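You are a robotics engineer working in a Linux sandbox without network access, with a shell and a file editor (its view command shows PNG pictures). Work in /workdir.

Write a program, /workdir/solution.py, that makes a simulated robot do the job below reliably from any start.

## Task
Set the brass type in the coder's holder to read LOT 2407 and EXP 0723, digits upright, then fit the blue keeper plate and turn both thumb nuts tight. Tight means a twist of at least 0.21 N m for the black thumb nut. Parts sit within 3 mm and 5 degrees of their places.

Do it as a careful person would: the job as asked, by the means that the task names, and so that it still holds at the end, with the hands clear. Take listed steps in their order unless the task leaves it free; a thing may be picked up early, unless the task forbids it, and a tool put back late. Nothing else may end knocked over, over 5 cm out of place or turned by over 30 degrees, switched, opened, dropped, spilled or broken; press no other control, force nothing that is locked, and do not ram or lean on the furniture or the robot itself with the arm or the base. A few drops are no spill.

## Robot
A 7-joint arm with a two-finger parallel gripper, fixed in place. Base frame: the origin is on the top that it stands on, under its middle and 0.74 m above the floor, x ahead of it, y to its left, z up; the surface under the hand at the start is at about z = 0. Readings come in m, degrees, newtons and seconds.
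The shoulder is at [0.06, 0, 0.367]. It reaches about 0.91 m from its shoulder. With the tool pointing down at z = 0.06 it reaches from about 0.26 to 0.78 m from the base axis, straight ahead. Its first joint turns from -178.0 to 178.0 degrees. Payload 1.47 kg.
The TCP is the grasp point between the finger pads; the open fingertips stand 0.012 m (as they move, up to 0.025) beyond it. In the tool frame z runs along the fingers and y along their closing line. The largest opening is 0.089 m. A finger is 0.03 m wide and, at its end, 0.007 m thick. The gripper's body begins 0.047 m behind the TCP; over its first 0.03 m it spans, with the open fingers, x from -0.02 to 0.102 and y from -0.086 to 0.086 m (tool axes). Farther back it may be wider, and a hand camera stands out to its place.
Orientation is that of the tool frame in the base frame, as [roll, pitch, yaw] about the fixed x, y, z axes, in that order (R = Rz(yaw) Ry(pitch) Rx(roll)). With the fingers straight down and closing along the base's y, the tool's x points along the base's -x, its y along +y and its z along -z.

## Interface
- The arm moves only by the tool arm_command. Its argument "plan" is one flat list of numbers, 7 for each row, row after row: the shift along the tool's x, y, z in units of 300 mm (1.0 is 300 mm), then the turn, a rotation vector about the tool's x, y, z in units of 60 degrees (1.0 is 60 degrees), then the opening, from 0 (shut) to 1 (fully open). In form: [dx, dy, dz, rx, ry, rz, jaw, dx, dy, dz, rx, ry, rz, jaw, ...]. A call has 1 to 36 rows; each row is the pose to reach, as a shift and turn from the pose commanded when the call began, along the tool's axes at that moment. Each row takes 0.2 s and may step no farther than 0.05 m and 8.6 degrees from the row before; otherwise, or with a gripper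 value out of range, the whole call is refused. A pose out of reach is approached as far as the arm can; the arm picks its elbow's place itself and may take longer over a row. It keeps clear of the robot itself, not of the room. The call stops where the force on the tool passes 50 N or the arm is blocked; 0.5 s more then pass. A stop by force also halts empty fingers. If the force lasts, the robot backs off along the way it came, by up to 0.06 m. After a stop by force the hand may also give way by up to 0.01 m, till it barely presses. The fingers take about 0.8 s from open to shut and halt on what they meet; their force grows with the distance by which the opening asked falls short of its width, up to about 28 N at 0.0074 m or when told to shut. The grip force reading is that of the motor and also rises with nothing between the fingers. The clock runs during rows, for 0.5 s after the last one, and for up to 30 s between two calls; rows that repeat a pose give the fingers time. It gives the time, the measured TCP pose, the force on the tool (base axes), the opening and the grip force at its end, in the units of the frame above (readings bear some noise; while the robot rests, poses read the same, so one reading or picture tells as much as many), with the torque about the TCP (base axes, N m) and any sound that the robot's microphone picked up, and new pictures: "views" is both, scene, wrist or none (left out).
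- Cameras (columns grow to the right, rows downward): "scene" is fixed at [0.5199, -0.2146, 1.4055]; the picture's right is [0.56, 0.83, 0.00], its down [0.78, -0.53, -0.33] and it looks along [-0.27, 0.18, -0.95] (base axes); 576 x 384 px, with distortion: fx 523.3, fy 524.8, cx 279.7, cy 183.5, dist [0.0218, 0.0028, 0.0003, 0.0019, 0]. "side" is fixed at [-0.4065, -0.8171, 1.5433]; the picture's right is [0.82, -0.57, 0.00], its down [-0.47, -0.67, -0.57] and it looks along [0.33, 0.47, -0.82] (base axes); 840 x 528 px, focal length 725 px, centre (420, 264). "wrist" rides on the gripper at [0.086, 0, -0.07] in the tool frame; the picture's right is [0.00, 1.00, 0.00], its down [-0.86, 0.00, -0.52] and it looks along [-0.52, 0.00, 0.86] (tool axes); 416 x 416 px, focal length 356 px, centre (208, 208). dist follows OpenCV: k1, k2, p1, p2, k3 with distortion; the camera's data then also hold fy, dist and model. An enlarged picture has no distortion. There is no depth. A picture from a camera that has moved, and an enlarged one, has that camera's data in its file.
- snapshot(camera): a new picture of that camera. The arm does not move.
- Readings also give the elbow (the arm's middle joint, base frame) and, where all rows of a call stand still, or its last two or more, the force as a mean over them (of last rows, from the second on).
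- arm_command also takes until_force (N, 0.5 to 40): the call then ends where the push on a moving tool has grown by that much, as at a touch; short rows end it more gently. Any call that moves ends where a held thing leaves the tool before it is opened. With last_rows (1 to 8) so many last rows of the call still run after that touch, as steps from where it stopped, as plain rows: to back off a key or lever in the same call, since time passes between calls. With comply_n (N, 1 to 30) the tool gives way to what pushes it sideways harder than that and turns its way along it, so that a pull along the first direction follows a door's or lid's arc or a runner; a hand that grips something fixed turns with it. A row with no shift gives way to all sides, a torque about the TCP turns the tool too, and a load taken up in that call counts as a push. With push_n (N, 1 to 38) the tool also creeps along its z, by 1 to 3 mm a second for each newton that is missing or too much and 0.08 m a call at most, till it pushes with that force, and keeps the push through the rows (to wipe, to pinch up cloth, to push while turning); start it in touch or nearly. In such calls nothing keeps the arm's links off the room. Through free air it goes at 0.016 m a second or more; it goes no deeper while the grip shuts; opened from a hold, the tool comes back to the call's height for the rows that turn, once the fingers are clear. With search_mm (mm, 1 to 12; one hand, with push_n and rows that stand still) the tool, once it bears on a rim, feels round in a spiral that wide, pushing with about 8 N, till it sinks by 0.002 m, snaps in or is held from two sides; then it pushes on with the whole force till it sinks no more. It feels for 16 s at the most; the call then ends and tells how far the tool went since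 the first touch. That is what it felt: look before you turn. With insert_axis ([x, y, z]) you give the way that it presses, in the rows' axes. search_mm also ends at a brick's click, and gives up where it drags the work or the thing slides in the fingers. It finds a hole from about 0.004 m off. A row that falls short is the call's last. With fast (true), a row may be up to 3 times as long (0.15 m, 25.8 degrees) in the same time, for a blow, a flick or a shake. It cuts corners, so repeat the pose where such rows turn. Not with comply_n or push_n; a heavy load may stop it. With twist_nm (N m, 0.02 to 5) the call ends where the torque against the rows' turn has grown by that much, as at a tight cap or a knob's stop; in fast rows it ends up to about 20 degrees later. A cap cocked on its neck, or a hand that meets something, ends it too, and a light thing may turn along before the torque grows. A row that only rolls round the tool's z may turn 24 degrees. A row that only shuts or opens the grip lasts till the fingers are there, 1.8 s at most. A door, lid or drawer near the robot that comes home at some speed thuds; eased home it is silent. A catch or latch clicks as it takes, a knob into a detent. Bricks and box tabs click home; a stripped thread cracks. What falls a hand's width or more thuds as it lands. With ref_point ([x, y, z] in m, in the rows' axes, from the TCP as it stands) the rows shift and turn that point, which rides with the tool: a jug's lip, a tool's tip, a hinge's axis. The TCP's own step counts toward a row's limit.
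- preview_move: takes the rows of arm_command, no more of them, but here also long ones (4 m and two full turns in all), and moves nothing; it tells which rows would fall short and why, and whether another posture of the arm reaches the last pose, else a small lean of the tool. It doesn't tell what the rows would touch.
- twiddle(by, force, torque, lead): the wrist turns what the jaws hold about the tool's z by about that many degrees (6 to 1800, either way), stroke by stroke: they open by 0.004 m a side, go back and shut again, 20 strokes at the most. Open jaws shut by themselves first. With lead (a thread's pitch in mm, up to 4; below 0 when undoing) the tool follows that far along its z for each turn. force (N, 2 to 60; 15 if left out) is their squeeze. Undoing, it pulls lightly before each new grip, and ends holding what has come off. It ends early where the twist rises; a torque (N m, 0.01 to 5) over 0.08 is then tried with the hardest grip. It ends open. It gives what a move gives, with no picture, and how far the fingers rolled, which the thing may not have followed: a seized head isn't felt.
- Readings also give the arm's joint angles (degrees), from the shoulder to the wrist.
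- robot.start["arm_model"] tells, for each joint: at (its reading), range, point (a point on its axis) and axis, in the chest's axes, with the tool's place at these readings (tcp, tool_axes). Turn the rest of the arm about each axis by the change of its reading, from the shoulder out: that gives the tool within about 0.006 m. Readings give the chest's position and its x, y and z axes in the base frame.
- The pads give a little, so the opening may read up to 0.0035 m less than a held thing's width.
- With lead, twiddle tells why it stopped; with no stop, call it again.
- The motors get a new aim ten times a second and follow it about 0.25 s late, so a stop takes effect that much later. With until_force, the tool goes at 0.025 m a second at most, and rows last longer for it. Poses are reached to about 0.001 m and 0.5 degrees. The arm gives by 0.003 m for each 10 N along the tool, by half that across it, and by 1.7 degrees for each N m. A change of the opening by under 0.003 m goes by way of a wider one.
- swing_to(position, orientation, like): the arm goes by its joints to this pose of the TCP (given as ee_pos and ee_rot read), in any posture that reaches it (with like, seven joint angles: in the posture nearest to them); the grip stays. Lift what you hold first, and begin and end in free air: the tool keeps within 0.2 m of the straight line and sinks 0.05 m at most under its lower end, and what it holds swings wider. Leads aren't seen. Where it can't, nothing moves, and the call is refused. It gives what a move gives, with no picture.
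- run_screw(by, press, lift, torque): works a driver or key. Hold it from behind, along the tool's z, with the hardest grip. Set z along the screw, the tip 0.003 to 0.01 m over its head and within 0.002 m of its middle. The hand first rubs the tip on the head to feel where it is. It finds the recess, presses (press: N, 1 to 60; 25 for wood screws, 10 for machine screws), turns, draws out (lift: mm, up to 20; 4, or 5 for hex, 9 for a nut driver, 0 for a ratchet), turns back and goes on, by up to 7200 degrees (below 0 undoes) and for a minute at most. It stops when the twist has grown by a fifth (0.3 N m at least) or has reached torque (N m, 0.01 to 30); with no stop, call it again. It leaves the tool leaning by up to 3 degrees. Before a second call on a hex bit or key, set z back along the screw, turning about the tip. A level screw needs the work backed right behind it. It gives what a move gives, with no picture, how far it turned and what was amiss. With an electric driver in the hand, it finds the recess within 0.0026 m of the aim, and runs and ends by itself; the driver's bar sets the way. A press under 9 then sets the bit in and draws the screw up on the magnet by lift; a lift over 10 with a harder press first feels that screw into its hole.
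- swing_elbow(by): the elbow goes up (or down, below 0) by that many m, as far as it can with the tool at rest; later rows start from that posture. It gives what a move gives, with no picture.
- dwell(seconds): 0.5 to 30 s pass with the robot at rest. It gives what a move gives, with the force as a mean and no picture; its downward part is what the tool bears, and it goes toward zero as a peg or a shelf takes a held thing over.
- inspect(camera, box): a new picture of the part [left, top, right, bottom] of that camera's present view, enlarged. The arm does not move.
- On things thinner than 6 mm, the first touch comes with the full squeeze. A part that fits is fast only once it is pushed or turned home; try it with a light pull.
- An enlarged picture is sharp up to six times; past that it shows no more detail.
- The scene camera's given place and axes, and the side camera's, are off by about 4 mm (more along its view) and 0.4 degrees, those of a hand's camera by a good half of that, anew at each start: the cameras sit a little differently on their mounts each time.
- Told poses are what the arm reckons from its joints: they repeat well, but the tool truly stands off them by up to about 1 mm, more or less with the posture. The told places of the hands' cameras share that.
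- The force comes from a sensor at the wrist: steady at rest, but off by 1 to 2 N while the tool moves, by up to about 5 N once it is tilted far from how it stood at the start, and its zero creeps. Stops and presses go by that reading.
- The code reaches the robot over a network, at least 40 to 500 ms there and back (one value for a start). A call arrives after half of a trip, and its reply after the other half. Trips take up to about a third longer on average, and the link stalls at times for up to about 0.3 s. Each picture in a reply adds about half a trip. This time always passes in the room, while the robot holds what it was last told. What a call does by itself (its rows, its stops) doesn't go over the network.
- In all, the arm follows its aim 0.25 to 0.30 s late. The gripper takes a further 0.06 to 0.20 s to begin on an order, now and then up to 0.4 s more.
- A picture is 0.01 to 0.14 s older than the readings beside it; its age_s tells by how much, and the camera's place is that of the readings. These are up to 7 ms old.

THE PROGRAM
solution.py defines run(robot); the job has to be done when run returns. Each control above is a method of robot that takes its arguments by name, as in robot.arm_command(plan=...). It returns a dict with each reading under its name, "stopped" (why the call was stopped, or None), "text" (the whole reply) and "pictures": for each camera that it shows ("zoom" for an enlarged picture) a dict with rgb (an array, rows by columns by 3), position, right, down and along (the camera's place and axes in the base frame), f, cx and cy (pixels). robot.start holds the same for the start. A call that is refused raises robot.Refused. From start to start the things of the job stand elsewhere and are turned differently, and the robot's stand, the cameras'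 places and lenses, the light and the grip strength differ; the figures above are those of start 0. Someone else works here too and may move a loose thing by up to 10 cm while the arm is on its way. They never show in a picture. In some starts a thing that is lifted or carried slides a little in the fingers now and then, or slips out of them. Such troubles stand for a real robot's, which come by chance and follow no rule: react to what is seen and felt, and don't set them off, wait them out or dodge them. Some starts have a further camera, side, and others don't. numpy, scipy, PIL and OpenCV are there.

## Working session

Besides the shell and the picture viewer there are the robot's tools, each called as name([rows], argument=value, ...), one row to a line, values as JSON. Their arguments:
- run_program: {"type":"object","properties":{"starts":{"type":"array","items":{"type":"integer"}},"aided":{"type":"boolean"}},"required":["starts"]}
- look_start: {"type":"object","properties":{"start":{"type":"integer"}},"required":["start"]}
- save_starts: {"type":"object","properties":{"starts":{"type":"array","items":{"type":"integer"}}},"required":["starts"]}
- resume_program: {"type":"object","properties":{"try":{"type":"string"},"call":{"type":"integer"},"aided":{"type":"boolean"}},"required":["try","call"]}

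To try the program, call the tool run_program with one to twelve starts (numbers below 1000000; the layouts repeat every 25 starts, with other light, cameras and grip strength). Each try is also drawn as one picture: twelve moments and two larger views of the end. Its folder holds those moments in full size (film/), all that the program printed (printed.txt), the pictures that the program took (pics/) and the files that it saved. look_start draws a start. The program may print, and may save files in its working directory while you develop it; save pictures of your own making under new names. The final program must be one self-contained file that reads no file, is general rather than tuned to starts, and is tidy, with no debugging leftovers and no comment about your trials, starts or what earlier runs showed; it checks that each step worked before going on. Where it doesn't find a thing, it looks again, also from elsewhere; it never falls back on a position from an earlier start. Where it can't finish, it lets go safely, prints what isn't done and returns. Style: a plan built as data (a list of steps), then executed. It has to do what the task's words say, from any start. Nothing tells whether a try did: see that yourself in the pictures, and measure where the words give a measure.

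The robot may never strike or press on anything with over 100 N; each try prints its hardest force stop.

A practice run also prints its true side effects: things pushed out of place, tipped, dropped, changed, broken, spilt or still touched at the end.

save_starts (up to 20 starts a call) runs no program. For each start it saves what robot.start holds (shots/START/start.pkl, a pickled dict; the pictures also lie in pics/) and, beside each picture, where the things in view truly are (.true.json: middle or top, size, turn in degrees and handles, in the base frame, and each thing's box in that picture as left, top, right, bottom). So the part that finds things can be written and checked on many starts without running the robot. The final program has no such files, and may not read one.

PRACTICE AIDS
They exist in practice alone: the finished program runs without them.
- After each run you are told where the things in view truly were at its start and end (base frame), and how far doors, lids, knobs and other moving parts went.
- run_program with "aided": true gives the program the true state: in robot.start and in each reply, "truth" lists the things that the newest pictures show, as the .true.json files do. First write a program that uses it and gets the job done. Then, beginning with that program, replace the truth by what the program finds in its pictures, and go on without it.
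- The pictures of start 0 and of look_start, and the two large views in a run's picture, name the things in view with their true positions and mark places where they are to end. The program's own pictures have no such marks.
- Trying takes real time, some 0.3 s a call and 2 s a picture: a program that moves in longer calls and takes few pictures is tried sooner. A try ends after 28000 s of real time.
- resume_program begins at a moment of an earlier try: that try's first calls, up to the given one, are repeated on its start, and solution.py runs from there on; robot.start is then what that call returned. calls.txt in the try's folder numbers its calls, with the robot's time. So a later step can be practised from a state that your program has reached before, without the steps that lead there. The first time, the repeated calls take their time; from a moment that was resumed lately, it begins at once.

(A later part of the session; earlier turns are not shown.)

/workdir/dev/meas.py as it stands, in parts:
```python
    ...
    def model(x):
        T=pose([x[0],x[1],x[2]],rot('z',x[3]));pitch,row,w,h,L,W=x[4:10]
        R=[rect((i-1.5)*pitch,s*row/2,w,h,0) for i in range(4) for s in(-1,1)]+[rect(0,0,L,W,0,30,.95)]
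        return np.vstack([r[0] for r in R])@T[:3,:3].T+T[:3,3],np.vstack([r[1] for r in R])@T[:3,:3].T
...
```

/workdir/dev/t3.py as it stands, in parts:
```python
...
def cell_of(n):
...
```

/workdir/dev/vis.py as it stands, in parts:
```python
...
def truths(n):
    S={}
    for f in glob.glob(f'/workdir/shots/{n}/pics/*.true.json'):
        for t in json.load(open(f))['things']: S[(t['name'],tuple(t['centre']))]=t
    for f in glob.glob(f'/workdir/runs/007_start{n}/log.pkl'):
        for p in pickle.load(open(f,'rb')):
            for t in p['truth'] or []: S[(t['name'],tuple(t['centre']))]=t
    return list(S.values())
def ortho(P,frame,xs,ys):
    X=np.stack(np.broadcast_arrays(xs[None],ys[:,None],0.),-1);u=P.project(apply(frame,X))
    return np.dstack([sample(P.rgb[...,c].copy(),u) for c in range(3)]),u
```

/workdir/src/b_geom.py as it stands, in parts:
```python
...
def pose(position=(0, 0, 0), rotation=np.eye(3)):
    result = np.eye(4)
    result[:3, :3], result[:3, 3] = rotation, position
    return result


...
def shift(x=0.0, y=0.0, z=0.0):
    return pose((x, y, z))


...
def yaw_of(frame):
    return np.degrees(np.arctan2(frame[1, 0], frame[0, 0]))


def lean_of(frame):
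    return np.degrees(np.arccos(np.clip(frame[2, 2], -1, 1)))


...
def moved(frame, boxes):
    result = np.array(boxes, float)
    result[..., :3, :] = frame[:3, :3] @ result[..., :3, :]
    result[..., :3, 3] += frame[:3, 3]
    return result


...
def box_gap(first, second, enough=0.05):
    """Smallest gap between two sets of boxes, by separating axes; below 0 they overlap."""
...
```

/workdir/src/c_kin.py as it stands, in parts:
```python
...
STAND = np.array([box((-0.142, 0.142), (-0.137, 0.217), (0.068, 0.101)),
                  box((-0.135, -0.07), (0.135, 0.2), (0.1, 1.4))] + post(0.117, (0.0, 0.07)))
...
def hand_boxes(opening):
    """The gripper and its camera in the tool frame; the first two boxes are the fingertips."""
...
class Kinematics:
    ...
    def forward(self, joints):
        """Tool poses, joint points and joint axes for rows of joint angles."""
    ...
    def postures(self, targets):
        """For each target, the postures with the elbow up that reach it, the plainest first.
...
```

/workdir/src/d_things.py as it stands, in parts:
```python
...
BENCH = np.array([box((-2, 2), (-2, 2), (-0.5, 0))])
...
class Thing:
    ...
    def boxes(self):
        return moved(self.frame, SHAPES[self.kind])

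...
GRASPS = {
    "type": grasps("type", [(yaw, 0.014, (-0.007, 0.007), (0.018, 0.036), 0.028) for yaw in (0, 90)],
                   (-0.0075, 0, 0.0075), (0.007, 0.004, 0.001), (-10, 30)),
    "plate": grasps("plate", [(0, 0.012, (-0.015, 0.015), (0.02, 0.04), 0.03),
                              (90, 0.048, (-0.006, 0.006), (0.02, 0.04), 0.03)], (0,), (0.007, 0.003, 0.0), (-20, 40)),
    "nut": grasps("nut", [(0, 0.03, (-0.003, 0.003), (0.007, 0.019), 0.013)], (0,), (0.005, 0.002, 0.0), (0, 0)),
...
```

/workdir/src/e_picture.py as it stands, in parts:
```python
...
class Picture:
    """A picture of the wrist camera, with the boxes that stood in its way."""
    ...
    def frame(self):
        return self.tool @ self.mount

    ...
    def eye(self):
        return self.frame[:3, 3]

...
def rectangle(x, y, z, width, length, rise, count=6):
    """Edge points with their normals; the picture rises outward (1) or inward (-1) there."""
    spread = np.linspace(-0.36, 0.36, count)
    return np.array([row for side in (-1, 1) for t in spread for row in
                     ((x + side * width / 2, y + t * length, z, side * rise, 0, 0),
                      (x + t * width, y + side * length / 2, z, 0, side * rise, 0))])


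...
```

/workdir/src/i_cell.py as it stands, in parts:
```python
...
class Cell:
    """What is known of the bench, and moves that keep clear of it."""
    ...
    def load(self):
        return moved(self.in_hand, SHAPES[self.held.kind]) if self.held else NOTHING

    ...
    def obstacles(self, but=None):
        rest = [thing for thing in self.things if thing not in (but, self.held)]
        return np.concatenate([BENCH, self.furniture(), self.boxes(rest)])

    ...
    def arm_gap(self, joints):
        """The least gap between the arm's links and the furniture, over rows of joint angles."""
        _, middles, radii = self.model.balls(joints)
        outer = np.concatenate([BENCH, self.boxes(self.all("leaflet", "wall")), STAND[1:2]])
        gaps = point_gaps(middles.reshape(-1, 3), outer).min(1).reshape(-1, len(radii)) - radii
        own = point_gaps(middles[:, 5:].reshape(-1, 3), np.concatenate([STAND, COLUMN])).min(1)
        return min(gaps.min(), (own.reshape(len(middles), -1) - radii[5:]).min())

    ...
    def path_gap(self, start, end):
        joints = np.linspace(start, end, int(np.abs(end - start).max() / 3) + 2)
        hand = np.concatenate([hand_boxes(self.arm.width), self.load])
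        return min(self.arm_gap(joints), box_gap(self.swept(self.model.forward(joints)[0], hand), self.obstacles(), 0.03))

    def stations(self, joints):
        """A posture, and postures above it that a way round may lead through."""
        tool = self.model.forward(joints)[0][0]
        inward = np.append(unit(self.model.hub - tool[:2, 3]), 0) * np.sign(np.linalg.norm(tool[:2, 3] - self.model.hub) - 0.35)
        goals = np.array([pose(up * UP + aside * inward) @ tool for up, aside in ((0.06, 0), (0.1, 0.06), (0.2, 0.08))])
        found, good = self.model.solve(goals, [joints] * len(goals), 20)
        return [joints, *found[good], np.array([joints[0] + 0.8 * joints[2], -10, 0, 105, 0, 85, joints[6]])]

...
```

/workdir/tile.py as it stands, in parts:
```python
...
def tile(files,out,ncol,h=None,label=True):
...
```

```bash
cd /workdir; cat src/h_arm.py src/i_cell.py; cat dev/vis.py dev/t3.py; cat tile.py
```

```text
# ------------------------------------------------------------------ moving the arm

class Setback(Exception):
    """Something did not work out; the step may be tried again."""


class Arm:
    """The robot's controls, in terms of poses, with its latest readings."""

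    def __init__(self, robot):
        self.robot = robot
        self.model = Kinematics(robot.start)
        self.note(robot.start)
        self.opening = min(self.width, FULL_OPENING)
        camera = robot.start["pictures"]["wrist"]
        axes = Rotation.from_matrix(np.column_stack([camera["right"], camera["down"], camera["along"]]))
        self.mount = inverse(self.tool) @ pose(camera["position"], axes.as_matrix())
        self.lens = Picture(camera, self.tool, self.mount, None)

    def note(self, reply):
        self.tool = pose(reply["ee_pos"], Rotation.from_euler("xyz", reply["ee_rot"], degrees=True).as_matrix())
        self.joints, self.width = np.array(reply["joint angles"]), reply["gripper_width"]
        return reply

    def rows(self, steps, **options):
        """Run rows given as poses in the tool's present axes."""
        plan = [[*step[:3, 3] / 0.3, *Rotation.from_matrix(step[:3, :3]).as_rotvec(degrees=True) / 60,
                 self.opening / FULL_OPENING] for step in steps]
        return self.note(self.robot.arm_command(plan=np.ravel(plan).tolist(), **options))

    def slide(self, goal, stride=0.02, share=1.0, **options):
        """Go straight toward a pose; tells whether nothing stopped the move."""
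        step = inverse(self.tool) @ goal
        values = share * np.append(step[:3, 3], Rotation.from_matrix(step[:3, :3]).as_rotvec())
        count = np.ceil(max(np.linalg.norm(values[:3]) / stride, np.linalg.norm(values[3:]) / 0.12))
        count = int(np.clip(count, 1, 36))
        return not self.rows([nudge(values * (k + 1) / count) for k in range(count)], **options)["stopped"]

    def settle(self, goal, point):
        """Correct the pose till a point that rides with the tool stands right over its goal."""
        for _ in range(8):
            miss = apply(goal, point) - apply(self.tool, point)
            if np.linalg.norm(miss[:2]) < 0.00025 and abs(miss[2]) < 0.001 and difference(goal, self.tool)[1] < 0.5:
                return
            self.slide(goal, share=0.6)

    def swing(self, goal, joints):
        orientation = Rotation.from_matrix(goal[:3, :3]).as_euler("xyz", degrees=True)
        reply = self.robot.swing_to(position=goal[:3, 3].tolist(), orientation=orientation.tolist(),
                                    like=joints.tolist())
        return not self.note(reply)["stopped"]

    def grip(self, opening):
        self.opening = min(opening, FULL_OPENING)
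        self.rows([np.eye(4)])

    def shoot(self, screens, point=None, span=None):
        """A picture of the wrist camera, enlarged to about span round a point if one is given."""
        screens = np.concatenate([moved(self.tool, hand_boxes(self.width)[:9]), screens])
        if point is None:
            return Picture(self.robot.snapshot(camera="wrist")["pictures"]["wrist"], self.tool, self.mount, screens)
        view = self.view_from(self.tool)
        half = np.clip(span * view.scale(point) / 2, view.size.min() / 12, view.size.min() / 2)
        middle = np.clip(view.project(point), half, view.size - half)
        reply = self.robot.inspect(camera="wrist", box=np.round([*(middle - half), *(middle + half)]).astype(int).tolist())
        return Picture(reply["pictures"]["zoom"], self.tool, self.mount, screens)

    def view_from(self, tool, screens=BENCH):
        """The camera as it would stand at a pose of the tool."""
        self.lens.tool, self.lens.mount, self.lens.screens = tool, self.mount, screens
        return self.lens

# ------------------------------------------------------------------ planning among the things

HOVER, SPARE_OPENING, TIGHT_GAP, TRAVEL_GAP = 0.07, 0.013, 0.0015, 0.018
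NOTHING = np.zeros((0, 4, 4))
Reach = namedtuple("Reach", "tool hover joints")


def raised(frame, height):
    return shift(z=height) @ frame


class Cell:
    """What is known of the bench, and moves that keep clear of it."""

    def __init__(self, arm):
        self.arm, self.model = arm, arm.model
        self.things = []
        self.held, self.in_hand = None, None

    def all(self, *kinds):
        return [thing for thing in self.things if thing.kind in kinds]

    def loose(self, kind):
        return [thing for thing in self.all(kind) if not thing.placed and thing is not self.held]

    def boxes(self, things):
        return np.concatenate([NOTHING] + [thing.boxes for thing in things])

    @property
    def holder(self):
        return self.all("holder")[0].frame

    @property
    def screens(self):
        return np.concatenate([STAND, self.boxes(self.all("leaflet"))])

    @property
    def load(self):
        return moved(self.in_hand, SHAPES[self.held.kind]) if self.held else NOTHING

    def furniture(self):
        return grown(np.concatenate([STAND, COLUMN, self.boxes(self.all("leaflet", "wall"))]), 0.006)

    def obstacles(self, but=None):
        rest = [thing for thing in self.things if thing not in (but, self.held)]
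        return np.concatenate([BENCH, self.furniture(), self.boxes(rest)])

    def on_bench(self, point, margin=0.0):
        local = apply(inverse(self.holder), point)
        return abs(local[0]) < 0.65 - margin and abs(local[1]) < 0.39 - margin

    def level_at(self, point):
        """The height of the bench, or of the tray, holder or plate, under a point."""
        bases = np.concatenate([BENCH, self.boxes([t for t in self.all("holder", "tray", "plate") if t is not self.held])])
        return 0.2 - ray_depths(np.append(point[:2], 0.2), -UP[None], bases)[0]

    def arm_gap(self, joints):
        """The least gap between the arm's links and the furniture, over rows of joint angles."""
        _, middles, radii = self.model.balls(joints)
        outer = np.concatenate([BENCH, self.boxes(self.all("leaflet", "wall")), STAND[1:2]])
        gaps = point_gaps(middles.reshape(-1, 3), outer).min(1).reshape(-1, len(radii)) - radii
        own = point_gaps(middles[:, 5:].reshape(-1, 3), np.concatenate([STAND, COLUMN])).min(1)
        return min(gaps.min(), (own.reshape(len(middles), -1) - radii[5:]).min())

    @staticmethod
    def swept(tools, boxes):
        return np.concatenate([moved(tool, boxes) for tool in tools])

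    def reach(self, thing, frame, grasp, obstacles, straight_up=False):
        """How the hand can take or leave a thing at a pose, or None."""
        tool = frame @ grasp.tool
        if np.linalg.norm(apply(tool, -0.27 * UP) - self.model.shoulder) > 0.72:
            return None
        hand = hand_boxes(grasp.width + SPARE_OPENING)
        hand = moved(tool, np.concatenate([hand_boxes(grasp.width)[:4], hand[:4], grown(hand[4:], 0.002)]))
        if box_gap(hand, obstacles, 0.005) < TIGHT_GAP:
            return None
        postures = [joints for joints in self.model.postures([tool])[0] if self.arm_gap(joints) > 0.003]
        body = moved(frame, SHAPES[thing.kind])
        ways = [UP, -tool[:3, 2], unit(UP / 2 - tool[:3, 2] * (1, 1, 0))]
        for way in ways[:1 if straight_up else 3] if postures else ():
            steps = [pose(way * length) for length in np.linspace(0.01, HOVER, 7)]
            if box_gap(self.swept(steps, hand), obstacles, 0.005) < TIGHT_GAP:
                continue
            if not straight_up and box_gap(self.swept(steps[2:], body), obstacles, 0.005) < TIGHT_GAP:
                continue
            joints, good = postures, True
            for step in steps[::2]:
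                joints, fine = self.model.solve(step @ tool, joints, 6)
                good &= fine
            for posture in joints[good]:
                if self.arm_gap(posture) > 0.003:
                    return Reach(tool, steps[-1] @ tool, posture)
        return None

    def reaches(self, thing, frames, grasp, straight_up=False):
        """The ways to take or leave a thing at equally good poses, those with the least roll first."""
        obstacles = self.obstacles(but=thing)
        for frame in sorted(frames, key=lambda frame: difference(frame @ grasp.tool, self.arm.tool)[1]):
            found = self.reach(thing, frame, grasp, obstacles, straight_up)
            if found:
                yield frame, found

    def path_gap(self, start, end):
        joints = np.linspace(start, end, int(np.abs(end - start).max() / 3) + 2)
        hand = np.concatenate([hand_boxes(self.arm.width), self.load])
        return min(self.arm_gap(joints), box_gap(self.swept(self.model.forward(joints)[0], hand), self.obstacles(), 0.03))

    def stations(self, joints):
        """A posture, and postures above it that a way round may lead through."""
        tool = self.model.forward(joints)[0][0]
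        inward = np.append(unit(self.model.hub - tool[:2, 3]), 0) * np.sign(np.linalg.norm(tool[:2, 3] - self.model.hub) - 0.35)
        goals = np.array([pose(up * UP + aside * inward) @ tool for up, aside in ((0.06, 0), (0.1, 0.06), (0.2, 0.08))])
        found, good = self.model.solve(goals, [joints] * len(goals), 20)
        return [joints, *found[good], np.array([joints[0] + 0.8 * joints[2], -10, 0, 105, 0, 85, joints[6]])]

    def route(self, end):
        """Postures that lead to the given one clear of everything."""
        starts, ends = self.stations(self.arm.joints), self.stations(end)
        wanted = [min(TRAVEL_GAP, 0.6 * self.path_gap(q, q) - 0.001) for q in (starts[0], end)]
        leave = [i for i, q in enumerate(starts) if not i or self.path_gap(starts[0], q) > wanted[0]]
        arrive = [j for j, q in enumerate(ends) if not j or self.path_gap(q, end) > wanted[1]]
        for least in (TRAVEL_GAP, min(wanted)):
            for i, j in sorted(itertools.product(leave, arrive), key=sum):
                if self.path_gap(starts[i], ends[j]) > least:
                    return [starts[i]] * (i > 0) + [ends[j]] * (j > 0) + [end]
        raise Setback("there is no clear way for the arm")

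    def travel(self, goal, joints):
        route = self.route(joints)
        for tool, posture in zip([*self.model.forward(route)[0][:-1], goal], route):
            if not self.arm.swing(tool, posture):
                raise Setback("the arm was stopped on its way")

    def look_at(self, point, distances=(0.38, 0.28, 0.5), slants=(10, 25, 40, -10, -30), yaws=range(0, 360, 20)):
        """Bring the camera to a clear view of a point, slanted from upright; tells whether it could."""
        lean = np.degrees(np.arccos(self.arm.mount[2, 2]))
        hand = np.concatenate([hand_boxes(self.arm.width), self.load])
        for distance in distances:
            aim = pose(-apply(self.arm.mount, distance * UP))
            views = list(itertools.product(slants, yaws))
            tools = [flat(*point, yaw) @ turn("x", 180) @ turn("y", lean - slant) @ aim for slant, yaw in views]
            options = [(abs(slant) + np.abs(joints - self.arm.joints).max() / 6, tool, joints)
                       for (slant, _), tool, group in zip(views, tools, self.model.postures(tools)) for joints in group[:1]]
            for _, tool, joints in sorted(options, key=lambda option: option[0]):
                if (self.arm_gap(joints) > 0.025 and box_gap(moved(tool, hand), self.obstacles()) > 0.03
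                        and self.arm.view_from(tool, grown(self.screens, 0.012)).shows(point)[0]):
                    self.travel(tool, joints)
                    return True
        return False

    def free_places(self, thing, rest):
        """Poses for a thing on free, handy parts of the bench, the nearest first."""
        radius = np.linalg.norm(corners(np.array(SHAPES[thing.kind]))[..., :2], axis=-1).max()
        ring = np.array([(*(self.model.hub + r * np.array([np.cos(a), np.sin(a)])), 0.03)
                         for r in np.arange(0.32, 0.61, 0.035) for a in np.radians(np.arange(-100, 101, 5))])
        room = point_gaps(ring, self.obstacles(but=thing)[1:]).min(1) - radius
        room = np.minimum(room, point_gaps(ring + 0.12 * UP, self.furniture()).min(1) - 0.08)
        places = [p for p, gap in zip(ring, room) if gap > 0.035 and self.on_bench(p, radius + 0.07)]
        places.sort(key=lambda place: np.linalg.norm(place - thing.middle))
        for place in places[:30:6]:
            yield [resting(thing.kind, rest, (*place[:2], yaw), 0) for yaw in range(0, 360, 30)]

    def plan_move(self, thing, goals):
        """A grasp, the reach that takes the thing with it, and poses to leave the thing at.

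        These are the goals if one grasp serves both ends, else a place to take it anew from.
        """
        ways = [thing.frame @ way for way in SAME_WAYS[thing.kind]]
        for grasp in GRASPS[thing.kind] if lean_of(thing.frame) < 12 and goals else ():
            taking = grasp.final and next(self.reaches(thing, ways, grasp), None)
            if taking and next(self.reaches(thing, goals, grasp, True), None):
                return grasp, *taking, goals
        halfway = [turn("y", 90)] if lean_of(thing.frame) > 135 else []
        for rest in [np.eye(4), *halfway, pose(rotation=thing.frame[:3, :3])]:
            places = list(self.free_places(thing, rest))
            options = []
            for grasp in GRASPS[thing.kind]:
                level = [way for way in ways if abs((way @ grasp.tool)[2, 1]) < 0.2 and lean_of(way @ grasp.tool) > 115]
                if level and abs((rest @ grasp.tool)[2, 1]) < 0.2 and lean_of(rest @ grasp.tool) > 115:
                    options.append((min(lean_of(level[0] @ grasp.tool), lean_of(rest @ grasp.tool)) // 14, grasp, level))
            for _, grasp, level in sorted(options, key=lambda option: -option[0]):
                taking = next(self.reaches(thing, level, grasp), None)
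                for frames in places if taking else ():
                    if next(self.reaches(thing, frames, grasp), None):
                        return grasp, *taking, frames
        raise Setback(f"the {thing.kind} is out of the hand's reach")
import glob,pickle,json,sys,time
sys.path.insert(0,'/workdir');from tile import tile
exec(''.join(open(f).read() for f in sorted(glob.glob('/workdir/src/*.py'))))
np.set_printoptions(precision=4,suppress=True,linewidth=200)
M0=pose((0.0853,0,-0.07))@turn('xyz',(-31.13,0,90))
def loadlog(run,w=0.089):
    L=pickle.load(open(f'/workdir/runs/{run}/log.pkl','rb'));out=[]
    for p in L:
        if p['tag']=='arm':continue
        P=Picture(p,p['T'],M0,np.concatenate([moved(p['T'],hand_boxes(w)[:9]),STAND]));P.tag=p['tag'];P.truth=p['truth'];out.append(P)
    return out
def truths(n):
    S={}
    for f in glob.glob(f'/workdir/shots/{n}/pics/*.true.json'):
        for t in json.load(open(f))['things']: S[(t['name'],tuple(t['centre']))]=t
    for f in glob.glob(f'/workdir/runs/007_start{n}/log.pkl'):
        for p in pickle.load(open(f,'rb')):
            for t in p['truth'] or []: S[(t['name'],tuple(t['centre']))]=t
    return list(S.values())
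def ortho(P,frame,xs,ys):
    X=np.stack(np.broadcast_arrays(xs[None],ys[:,None],0.),-1);u=P.project(apply(frame,X))
    return np.dstack([sample(P.rgb[...,c].copy(),u) for c in range(3)]),u
import time;t0=time.time()
exec(open('/workdir/dev/vis.py').read());print('import',time.time()-t0,{k:(len(v),sum(g.final for g in v)) for k,v in GRASPS.items()})
names='zero one two three four five six seven eight'.split()
class R:pass
def cell_of(n):
    r=R();r.start=pickle.load(open(f'/workdir/shots/{n}/start.pkl','rb'));c=Cell(Arm(r));T=truths(n)
    Ps=[]
    for cam,p in r.start['pictures'].items():
        Ps.append(Picture(p,pose(p['position'],np.array([p['right'],p['down'],p['along']]).T),np.eye(4),STAND))
    for t in T:
        k={'brass':'type','black':'nut','leaflet':'leaflet'}.get(t['name'].split()[0]) or t['name'].split()[-1]
        F=flat(*t['centre'][:2],max(0,t['foot_top_z'][0]),t['yaw'])
        if k=='leaflet':F=F@shift(0,-.0965)
        if k=='type' and t['tilt']>50:F=resting('type',turn('x',96),(*t['centre'][:2],t['yaw']),0)
        c.things.append(Thing(k,F,str(names.index(t['name'].split()[-1])) if k=='type' else None))
    s,H,_=locate(Ps,HOLDER_PATTERN)
    if not c.all('leaflet'): c.things.append(Thing('leaflet',locate(Ps,LEAFLET_PATTERN)[1]))
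    L=c.all('leaflet')[0].frame
    H=flat(*H[:2,3],0,yaw_of(H)+180*(abs(wrap(yaw_of(H)-yaw_of(L)))>90))
    D=inverse(H)@L
    if not(.15<D[1,3]<.22 and abs(yaw_of(D))<9): H=flat(*apply(L,(0,-.185,0)),round(yaw_of(L)/45)*45);s=0
    c.things+=[Thing('holder',H),Thing('wall',H)];return c,s
def tl(g): return round(np.degrees(np.arcsin(g.tool[2,0])))
if __name__=='__main__':
  for n in map(int,sys.argv[1:]):
    c,s=cell_of(n);o=[];t0=time.time();H=c.holder
    steps=[('type',d,[H@P]) for d,P in zip('24070723',POCKETS)]+[('plate',None,[H@shift(z=.03)@w for w in SAME_WAYS['plate']])]+[('nut',None,[H@shift(x,0,.036)@w for w in SAME_WAYS['nut']]) for x in(-.072,.072)]
    c.arm.joints=np.array([0,-10,0,105,0,85,0.]);c.arm.width=.028
    for k,d,goals in steps:
        th=[t for t in c.loose(k) if t.digit==d]
        if not th:o.append('?');continue
        th=th[0];w=''
        try:
            for i in range(3):
                g,f,r,ends=c.plan_move(th,goals);w+=f'{tl(g)}';w+='+'*(len(c.route(r.joints))-1);c.arm.joints=r.joints;c.arm.tool=r.hover
                c.held=th;c.in_hand=inverse(g.tool);f,r=next(c.reaches(th,ends,g,ends is goals));w+='*'*(len(c.route(r.joints))-1);c.arm.joints=r.joints;c.arm.tool=r.hover;c.held=None;th.frame=f
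                if ends is goals:break
                w+='>'
            else:w+='LOOP'
        except Setback as e: w+=f' FAIL {e} {th.frame[:2,3]}';c.held=None;th.frame=goals[0]
        th.placed=True;o.append(w)
    print(n,round(s,2),H[:2,3],' | '.join(o),round(time.time()-t0,1),flush=True)
import sys,numpy as np
from PIL import Image,ImageDraw
def tile(files,out,ncol,h=None,label=True):
    ims=[Image.open(f).convert('RGB') if isinstance(f,str) else Image.fromarray(f) for f in files]
    if h: ims=[i.resize((int(i.width*h/i.height),h),Image.LANCZOS) for i in ims]
    W=max(i.width for i in ims);H=max(i.height for i in ims)
    nr=(len(ims)+ncol-1)//ncol
    M=Image.new('RGB',(W*ncol,H*nr))
    for k,i in enumerate(ims):
        M.paste(i,((k%ncol)*W,(k//ncol)*H))
        if label and isinstance(files[k],str): ImageDraw.Draw(M).text(((k%ncol)*W+3,(k//ncol)*H+3),files[k].split('/')[-1],fill=(255,0,0))
    M.save(out)
if __name__=='__main__':
    tile(sys.argv[4:],sys.argv[1],int(sys.argv[2]),int(sys.argv[3]) or None)
```

View /workdir/start0/pics/000_scene.png

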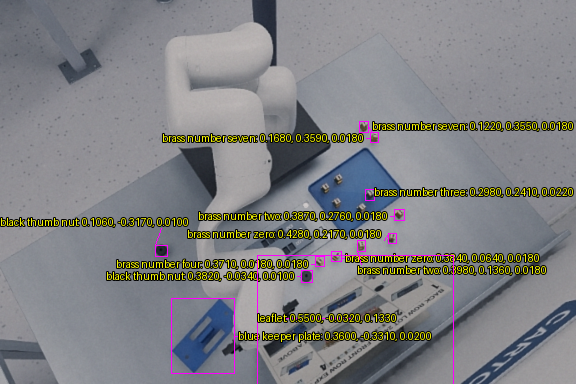

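View /workdir/start0/pics/000_side.png

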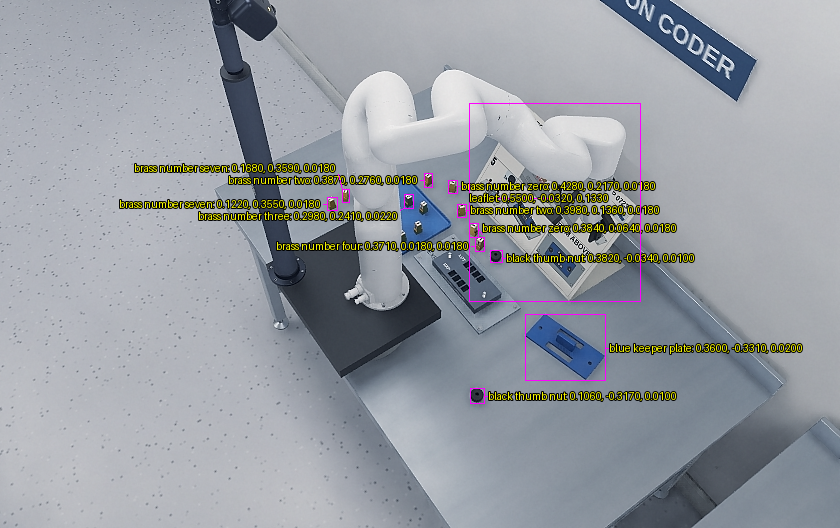

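```bash
cd /workdir; cat > dev/t4.py <<'E'
exec(open('/workdir/dev/t3.py').read().split("if __name__")[0])
old=Cell.route
def route(self,end):
    try: return old(self,end)
    except Setback:
        print('  start',self.arm.joints.round(0),round(self.path_gap(self.arm.joints,self.arm.joints),4),'end',end.round(0),round(self.path_gap(end,end),4),self.held and self.held.kind)
        for q0 in (self.arm.joints,end):
            print('   ',[(round(self.path_gap(q0,q),3)) for q in self.stations(q0)], self.model.forward(q0)[0][0][:3,3])
        raise
Cell.route=route
exec("if __name__"+open('/workdir/dev/t3.py').read().split("if __name__")[1])
E
python3 -W ignore dev/t4.py 0 4 8 11 15 16 23 3
```

```text
import 1.0890440940856934 {'type': (752, 86), 'plate': (108, 21), 'nut': (87, 3)}
  start [-48.  18.   0. 134.  -0.  28.  28.] 0.03 end [-92.  29.  96. 155. 131. -40. -47.] 0.03 plate
    [0.03, 0.03, 0.03, np.float64(0.006), 0.03] [ 0.36   -0.331   0.1178]
    [0.03, 0.03, 0.03, 0.03, np.float64(-0.107)] [ 0.2749 -0.045   0.1478]
0 0.62 [ 0.2749 -0.045 ] 0 | 0 | 0 | 0 | 0+* | 0 | 0+* | 0 | 0 FAIL there is no clear way for the arm [ 0.36  -0.331] | 0 | 0 2.6
  start [  34.    6.  -58.  153. -169.  -25. -126.] 0.03 end [ 59.  25.  -0. 122.   0.  32.  49.] 0.03 None
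    [0.03, np.float64(0.013), np.float64(0.001), np.float64(-0.001)] [ 0.2525 -0.0685  0.1299]
    [0.03, 0.03, 0.03, 0.03, 0.03] [0.3174 0.4253 0.1159]
  start [-69.  17.  -0. 135.   0.  28.  82.] 0.03 end [  49.    6.  -66.  149. -169.  -29. -118.] 0.03 plate
    [0.03, 0.03, 0.03, np.float64(0.017), 0.03] [ 0.222  -0.412   0.1178]
    [0.03, np.float64(-0.026), np.float64(-0.049), np.float64(-0.064)] [ 0.276  -0.0513  0.1478]
4 0.82 [ 0.276  -0.0513] 0 | 0 | 0 | 0+* | 0* | 0+* | 0 | 0 FAIL there is no clear way for the arm [0.31  0.424] | 0 FAIL there is no clear way for the arm [ 0.222 -0.412] | 0 | 0+ 3.4
  start [  11.    0.   -0.  160.   -0.   20. -109.] 0.03 end [ -83.   10.   53.  148.  161.  -27. -103.] 0.03 type
    [0.03, 0.03, 0.03, 0.03, 0.03] [0.3714 0.0621 0.1159]
    [0.03, np.float64(0.007), np.float64(0.013)] [ 0.2461 -0.1365  0.1299]
8 0.81 [ 0.27   -0.1562] 0 | 0 | 0 | 0+* | 0+**>0 FAIL there is no clear way for the arm [0.3751 0.0556] | 0* | 0++ | 0 | 0* | 0+* | 0 2.9
  start [-91.  15.  91. 157. 146. -28. -59.] 0.03 end [  74.   49.  -47.  131. -147.  -61.  -37.] 0.0042 None
    [0.03, 0.03, 0.03, 0.03, np.float64(-0.038)] [ 0.2535 -0.0423  0.1299]
    [np.float64(0.004), np.float64(0.004), np.float64(0.004), np.float64(0.004)] [0.1865 0.0978 0.1115]
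  start [ -42.   25.   -0.  123.   -0.   33. -159.] 0.03 end [  51.    6.  -67.  149. -169.  -29.   66.] 0.03 plate
    [0.03, 0.03, 0.03, 0.03, 0.03] [ 0.428  -0.332   0.1178]
    [0.03, np.float64(-0.026), np.float64(-0.049), np.float64(-0.068)] [ 0.2775 -0.0439  0.1478]
11 0.86 [ 0.2775 -0.0439] 0+ | 0 | 0 | 0+* | 0* | 0+* | 40 FAIL there is no clear way for the arm [0.169 0.086] | 0* | 0+ FAIL there is no clear way for the arm [ 0.428 -0.332] | 0 | 0* 3.1
  start [ 52.  30.  51. 134. 150. -40.  50.] 0.0152 end [  27.   28.   -0.  112.    6.   49. -157.] 0.03 type
    [np.float64(0.015), np.float64(0.015), np.float64(0.015), np.float64(0.015), np.float64(-0.042)] [0.0347 0.2617 0.1172]
    [0.03, 0.03, 0.03, 0.03, 0.03] [0.5    0.2405 0.1312]
15 0.85 [0.4978 0.2165] 0 | 10++ FAIL there is no clear way for the arm [0.032 0.251] | 0++* | 0 | 0 | 0 | 0 | 0 | 20>0 | 0 | 0 2.8
  start [-23.  29.  -0. 113.   0.  38.  22.] 0.03 end [  14.   13.   46.  148.  157.  -25. -128.] 0.0212 None
    [0.03, 0.03, 0.03, 0.03, 0.03] [ 0.5549 -0.2105  0.1299]
    [np.float64(0.021), np.float64(-0.027)] [0.2016 0.1855 0.1159]
16 0.84 [ 0.5136 -0.2027] 0 | 0 | -80+*>60+>0+* | 0+* | 0 FAIL there is no clear way for the arm [0.195 0.182] | 0 | 0 | 10+* | 20 | 0 | 0 2.6
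  start [  78.   20.  -42.  139. -152.  -29.  -37.] 0.03 end [-20.  21.  -0. 126.   0.  33.  26.] 0.03 type
    [0.03, 0.03, 0.03, 0.03, np.float64(-0.013)] [0.2602 0.1953 0.1159]
    [0.03, 0.03, 0.03, 0.03, 0.03] [ 0.5149 -0.1618  0.1299]
  start [  78.   20.  -42.  139. -152.  -29.  -37.] 0.03 end [-26.  65.   1.  57. -13.  41.  33.] 0.03 None
    [0.03, 0.03, 0.03, 0.03, np.float64(-0.01)] [0.2602 0.1953 0.1159]
    [0.03, 0.03, 0.03, 0.03, 0.03] [ 0.7432 -0.3523  0.1205]
  start [  78.   20.  -42.  139. -152.  -29.  -37.] 0.03 end [-34.  55.   0.  72.   0.  53.  87.] 0.03 None
    [0.03, 0.03, 0.03, 0.03, np.float64(-0.01)] [0.2602 0.1953 0.1159]
    [0.03, 0.03, 0.03, 0.03, 0.03] [ 0.614  -0.372   0.1026]
23 0.81 [ 0.5079 -0.1203] 10+*>0 | 20+*>0 | 0 | 0 | 0 | 0 | 0>0 | 0++ FAIL there is no clear way for the arm [0.265 0.201] | 20 FAIL there is no clear way for the arm [ 0.748 -0.358] | 0 FAIL there is no clear way for the arm [ 0.614 -0.372] | 0++ 4.2
3 0.83 [ 0.2725 -0.1375] 0* | 0 | 0 | 0 | -30+**>0 |  FAIL the type is out of the hand's reach [ 0.156 -0.044] | -20+>0* | 0+ | 0** | 0+ | 0 3.6
```

```bash
cd /workdir; cat > dev/t5.py <<'E'
exec(open('/workdir/dev/t3.py').read().split("if __name__")[0])
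c,s=cell_of(3)
for t in truths(3): print(t['name'],t['centre'],t['yaw'],t['tilt'])
th=min(c.all('type'),key=lambda t:t.frame[0,3]**2+t.frame[1,3]**2);print(th.frame[:3,3],yaw_of(th.frame))
obs=c.obstacles(but=th);out=[]
for g in GRASPS['type']:
    tool=th.frame@g.tool
    if lean_of(tool)<100: continue
    hand=moved(tool,np.concatenate([hand_boxes(g.width)[:4],hand_boxes(g.width+.013)]))
    gs=box_gap(hand,STAND);gr=box_gap(hand,np.concatenate([BENCH,c.boxes([t for t in c.things if t is not th])]))
    if min(gs,gr)>0:
        P=c.model.postures([tool])[0]
        out.append((round(gs,4),round(gr,4),round(180-lean_of(tool)),round(yaw_of(tool)),[(q.round(0),round(c.arm_gap(q),3)) for q in P[:1]]))
for o in sorted(out,key=lambda o:-min(o[:2]))[:25]:print(o)
E
python3 -W ignore dev/t5.py
```

```text
import 1.3058342933654785 {'type': (752, 86), 'plate': (108, 21), 'nut': (87, 3)}
brass number zero [0.42, -0.168, 0.018] 158.0 0
brass number zero [0.111, 0.238, 0.018] 113.0 0
brass number two [0.418, 0.177, 0.018] 12.0 0
brass number two [0.169, 0.023, 0.018] -108.0 0
brass number three [0.356, 0.204, 0.022] -54.0 0
brass number four [0.31, 0.301, 0.018] 144.0 0
brass number seven [0.424, -0.019, 0.018] 178.0 0
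brass number seven [0.156, -0.044, 0.018] -33.0 0
blue keeper plate [0.483, -0.453, 0.02] -173.0 0
black thumb nut [0.18, -0.445, 0.01] 30.0 0
black thumb nut [0.116, -0.298, 0.01] -149.0 0
leaflet [0.562, -0.134, 0.133] -88.0 0
[ 0.156 -0.044  0.   ] -33.0
(np.float64(0.0086), np.float64(0.0101), 50, 147, [(array([ -55.,   32.,   20.,  150.,  -13.,   51., -167.]), np.float64(0.114))])
(np.float64(0.0079), np.float64(0.0072), 60, 147, [(array([ -55.,   38.,   20.,  143.,  -13.,   63., -166.]), np.float64(0.094))])
(np.float64(0.0057), np.float64(0.0057), 60, 147, [(array([ -55.,   38.,   20.,  144.,  -13.,   62., -166.]), np.float64(0.093))])
(np.float64(0.0045), np.float64(0.0159), 50, 147, [(array([ -55.,   30.,   20.,  152.,  -12.,   51., -167.]), np.float64(0.12))])
(np.float64(0.0035), np.float64(0.0042), 60, 147, [(array([ -55.,   38.,   20.,  144.,  -13.,   62., -166.]), np.float64(0.091))])
(np.float64(0.0021), np.float64(0.0128), 40, 147, [(array([ -55.,   22.,   20.,  160.,  -12.,   40., -168.]), np.float64(0.101))])
(np.float64(0.0005), np.float64(0.0216), 50, 147, [(array([ -55.,   28.,   20.,  153.,  -11.,   52., -168.]), np.float64(0.12))])
```

```bash
cd /workdir; cat > dev/t6.py <<'E'
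exec(open('/workdir/dev/vis.py').read())
ims=[]
for n in range(0,25):
    s=pickle.load(open(f'/workdir/shots/{n}/start.pkl','rb'))
    print(n,s['chest position'],s['ee_pos'],list(s['pictures']),s['pictures']['wrist']['rgb'].shape,round(s['pictures']['wrist']['f']))
    p=s['pictures'].get('side') or s['pictures']['scene']
    P=Picture(p,pose(p['position'],np.array([p['right'],p['down'],p['along']]).T),np.eye(4),STAND)
    xs=np.arange(-.25,.25,.0025);ys=np.arange(.3,-.25,-.0025)
    im,u=ortho(P,shift(z=.1),xs,ys);im=np.nan_to_num(im).astype(np.uint8).copy()
    cv2.rectangle(im,(int((-.14+.25)/.0025),int((.3-.215)/.0025)),(int(.39/.0025),int(.435/.0025)),(255,0,0),1);ims.append(im)
tile(ims[:24],'/workdir/pics/stand.png',6)
E
python3 -W ignore dev/t6.py
```

```text
0 [0.0002, -0.0, 0.367] [0.4485, -0.2071, 0.2925] ['scene', 'wrist', 'side'] (416, 416, 3) 356
1 [0.0003, -0.0, 0.3671] [0.4628, -0.0135, 0.3317] ['scene', 'wrist', 'side'] (416, 416, 3) 356
2 [-0.0001, 0.0001, 0.3671] [0.1968, -0.4072, 0.3467] ['scene', 'wrist', 'side'] (416, 416, 3) 356
3 [0.0003, 0.0, 0.3672] [0.4384, -0.2528, 0.3504] ['scene', 'wrist', 'side'] (416, 416, 3) 356
4 [-0.0001, -0.0, 0.3672] [0.4501, 0.1075, 0.2892] ['scene', 'wrist', 'side'] (416, 416, 3) 356
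5 [-0.0001, 0.0, 0.367] [0.2435, -0.3343, 0.3284] ['scene', 'wrist', 'side'] (416, 416, 3) 356
6 [-0.0, 0.0001, 0.3672] [0.1674, 0.3223, 0.3481] ['scene', 'wrist', 'side'] (416, 416, 3) 356
7 [-0.0001, 0.0002, 0.367] [0.4358, -0.1556, 0.3409] ['scene', 'wrist', 'side'] (416, 416, 3) 356
8 [0.0, -0.0, 0.3668] [0.1555, -0.3466, 0.2985] ['scene', 'wrist', 'side'] (416, 416, 3) 356
9 [-0.0, -0.0, 0.3669] [0.3872, -0.2447, 0.2718] ['scene', 'wrist', 'side'] (416, 416, 3) 356
10 [-0.0001, 0.0001, 0.3672] [0.4326, 0.0134, 0.3425] ['scene', 'wrist', 'side'] (416, 416, 3) 356
11 [-0.0001, -0.0001, 0.3671] [0.4931, -0.2049, 0.2587] ['scene', 'wrist', 'side'] (416, 416, 3) 356
12 [0.0001, -0.0, 0.3669] [0.5062, -0.0163, 0.3214] ['scene', 'wrist', 'side'] (416, 416, 3) 356
13 [-0.0001, -0.0001, 0.367] [0.039, 0.4603, 0.3507] ['scene', 'wrist', 'side'] (416, 416, 3) 356
14 [0.0, -0.0, 0.3671] [0.4563, 0.0781, 0.2965] ['scene', 'wrist', 'side'] (416, 416, 3) 356
15 [0.0001, -0.0001, 0.3671] [0.2632, 0.2463, 0.3055] ['scene', 'wrist', 'side'] (416, 416, 3) 356
16 [0.0, -0.0001, 0.367] [0.4041, -0.2263, 0.337] ['scene', 'wrist', 'side'] (416, 416, 3) 356
17 [-0.0001, -0.0, 0.367] [0.4624, 0.0238, 0.3185] ['scene', 'wrist', 'side'] (416, 416, 3) 356
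18 [-0.0001, -0.0, 0.3671] [0.2316, -0.3269, 0.3473] ['scene', 'wrist', 'side'] (416, 416, 3) 356
19 [-0.0003, 0.0001, 0.3669] [0.4186, -0.2374, 0.2838] ['scene', 'wrist', 'side'] (416, 416, 3) 356
20 [-0.0001, -0.0, 0.3669] [0.5066, -0.1696, 0.2788] ['scene', 'wrist', 'side'] (416, 416, 3) 356
21 [-0.0, -0.0, 0.367] [0.24, 0.2638, 0.3237] ['scene', 'wrist', 'side'] (416, 416, 3) 356
22 [0.0001, -0.0001, 0.367] [0.0011, 0.4716, 0.2782] ['scene', 'wrist', 'side'] (416, 416, 3) 356
23 [0.0001, -0.0001, 0.367] [0.4608, -0.0467, 0.2601] ['scene', 'wrist', 'side'] (416, 416, 3) 356
24 [0.0, -0.0001, 0.3671] [0.4065, 0.0304, 0.3305] ['scene', 'wrist', 'side'] (416, 416, 3) 356
```

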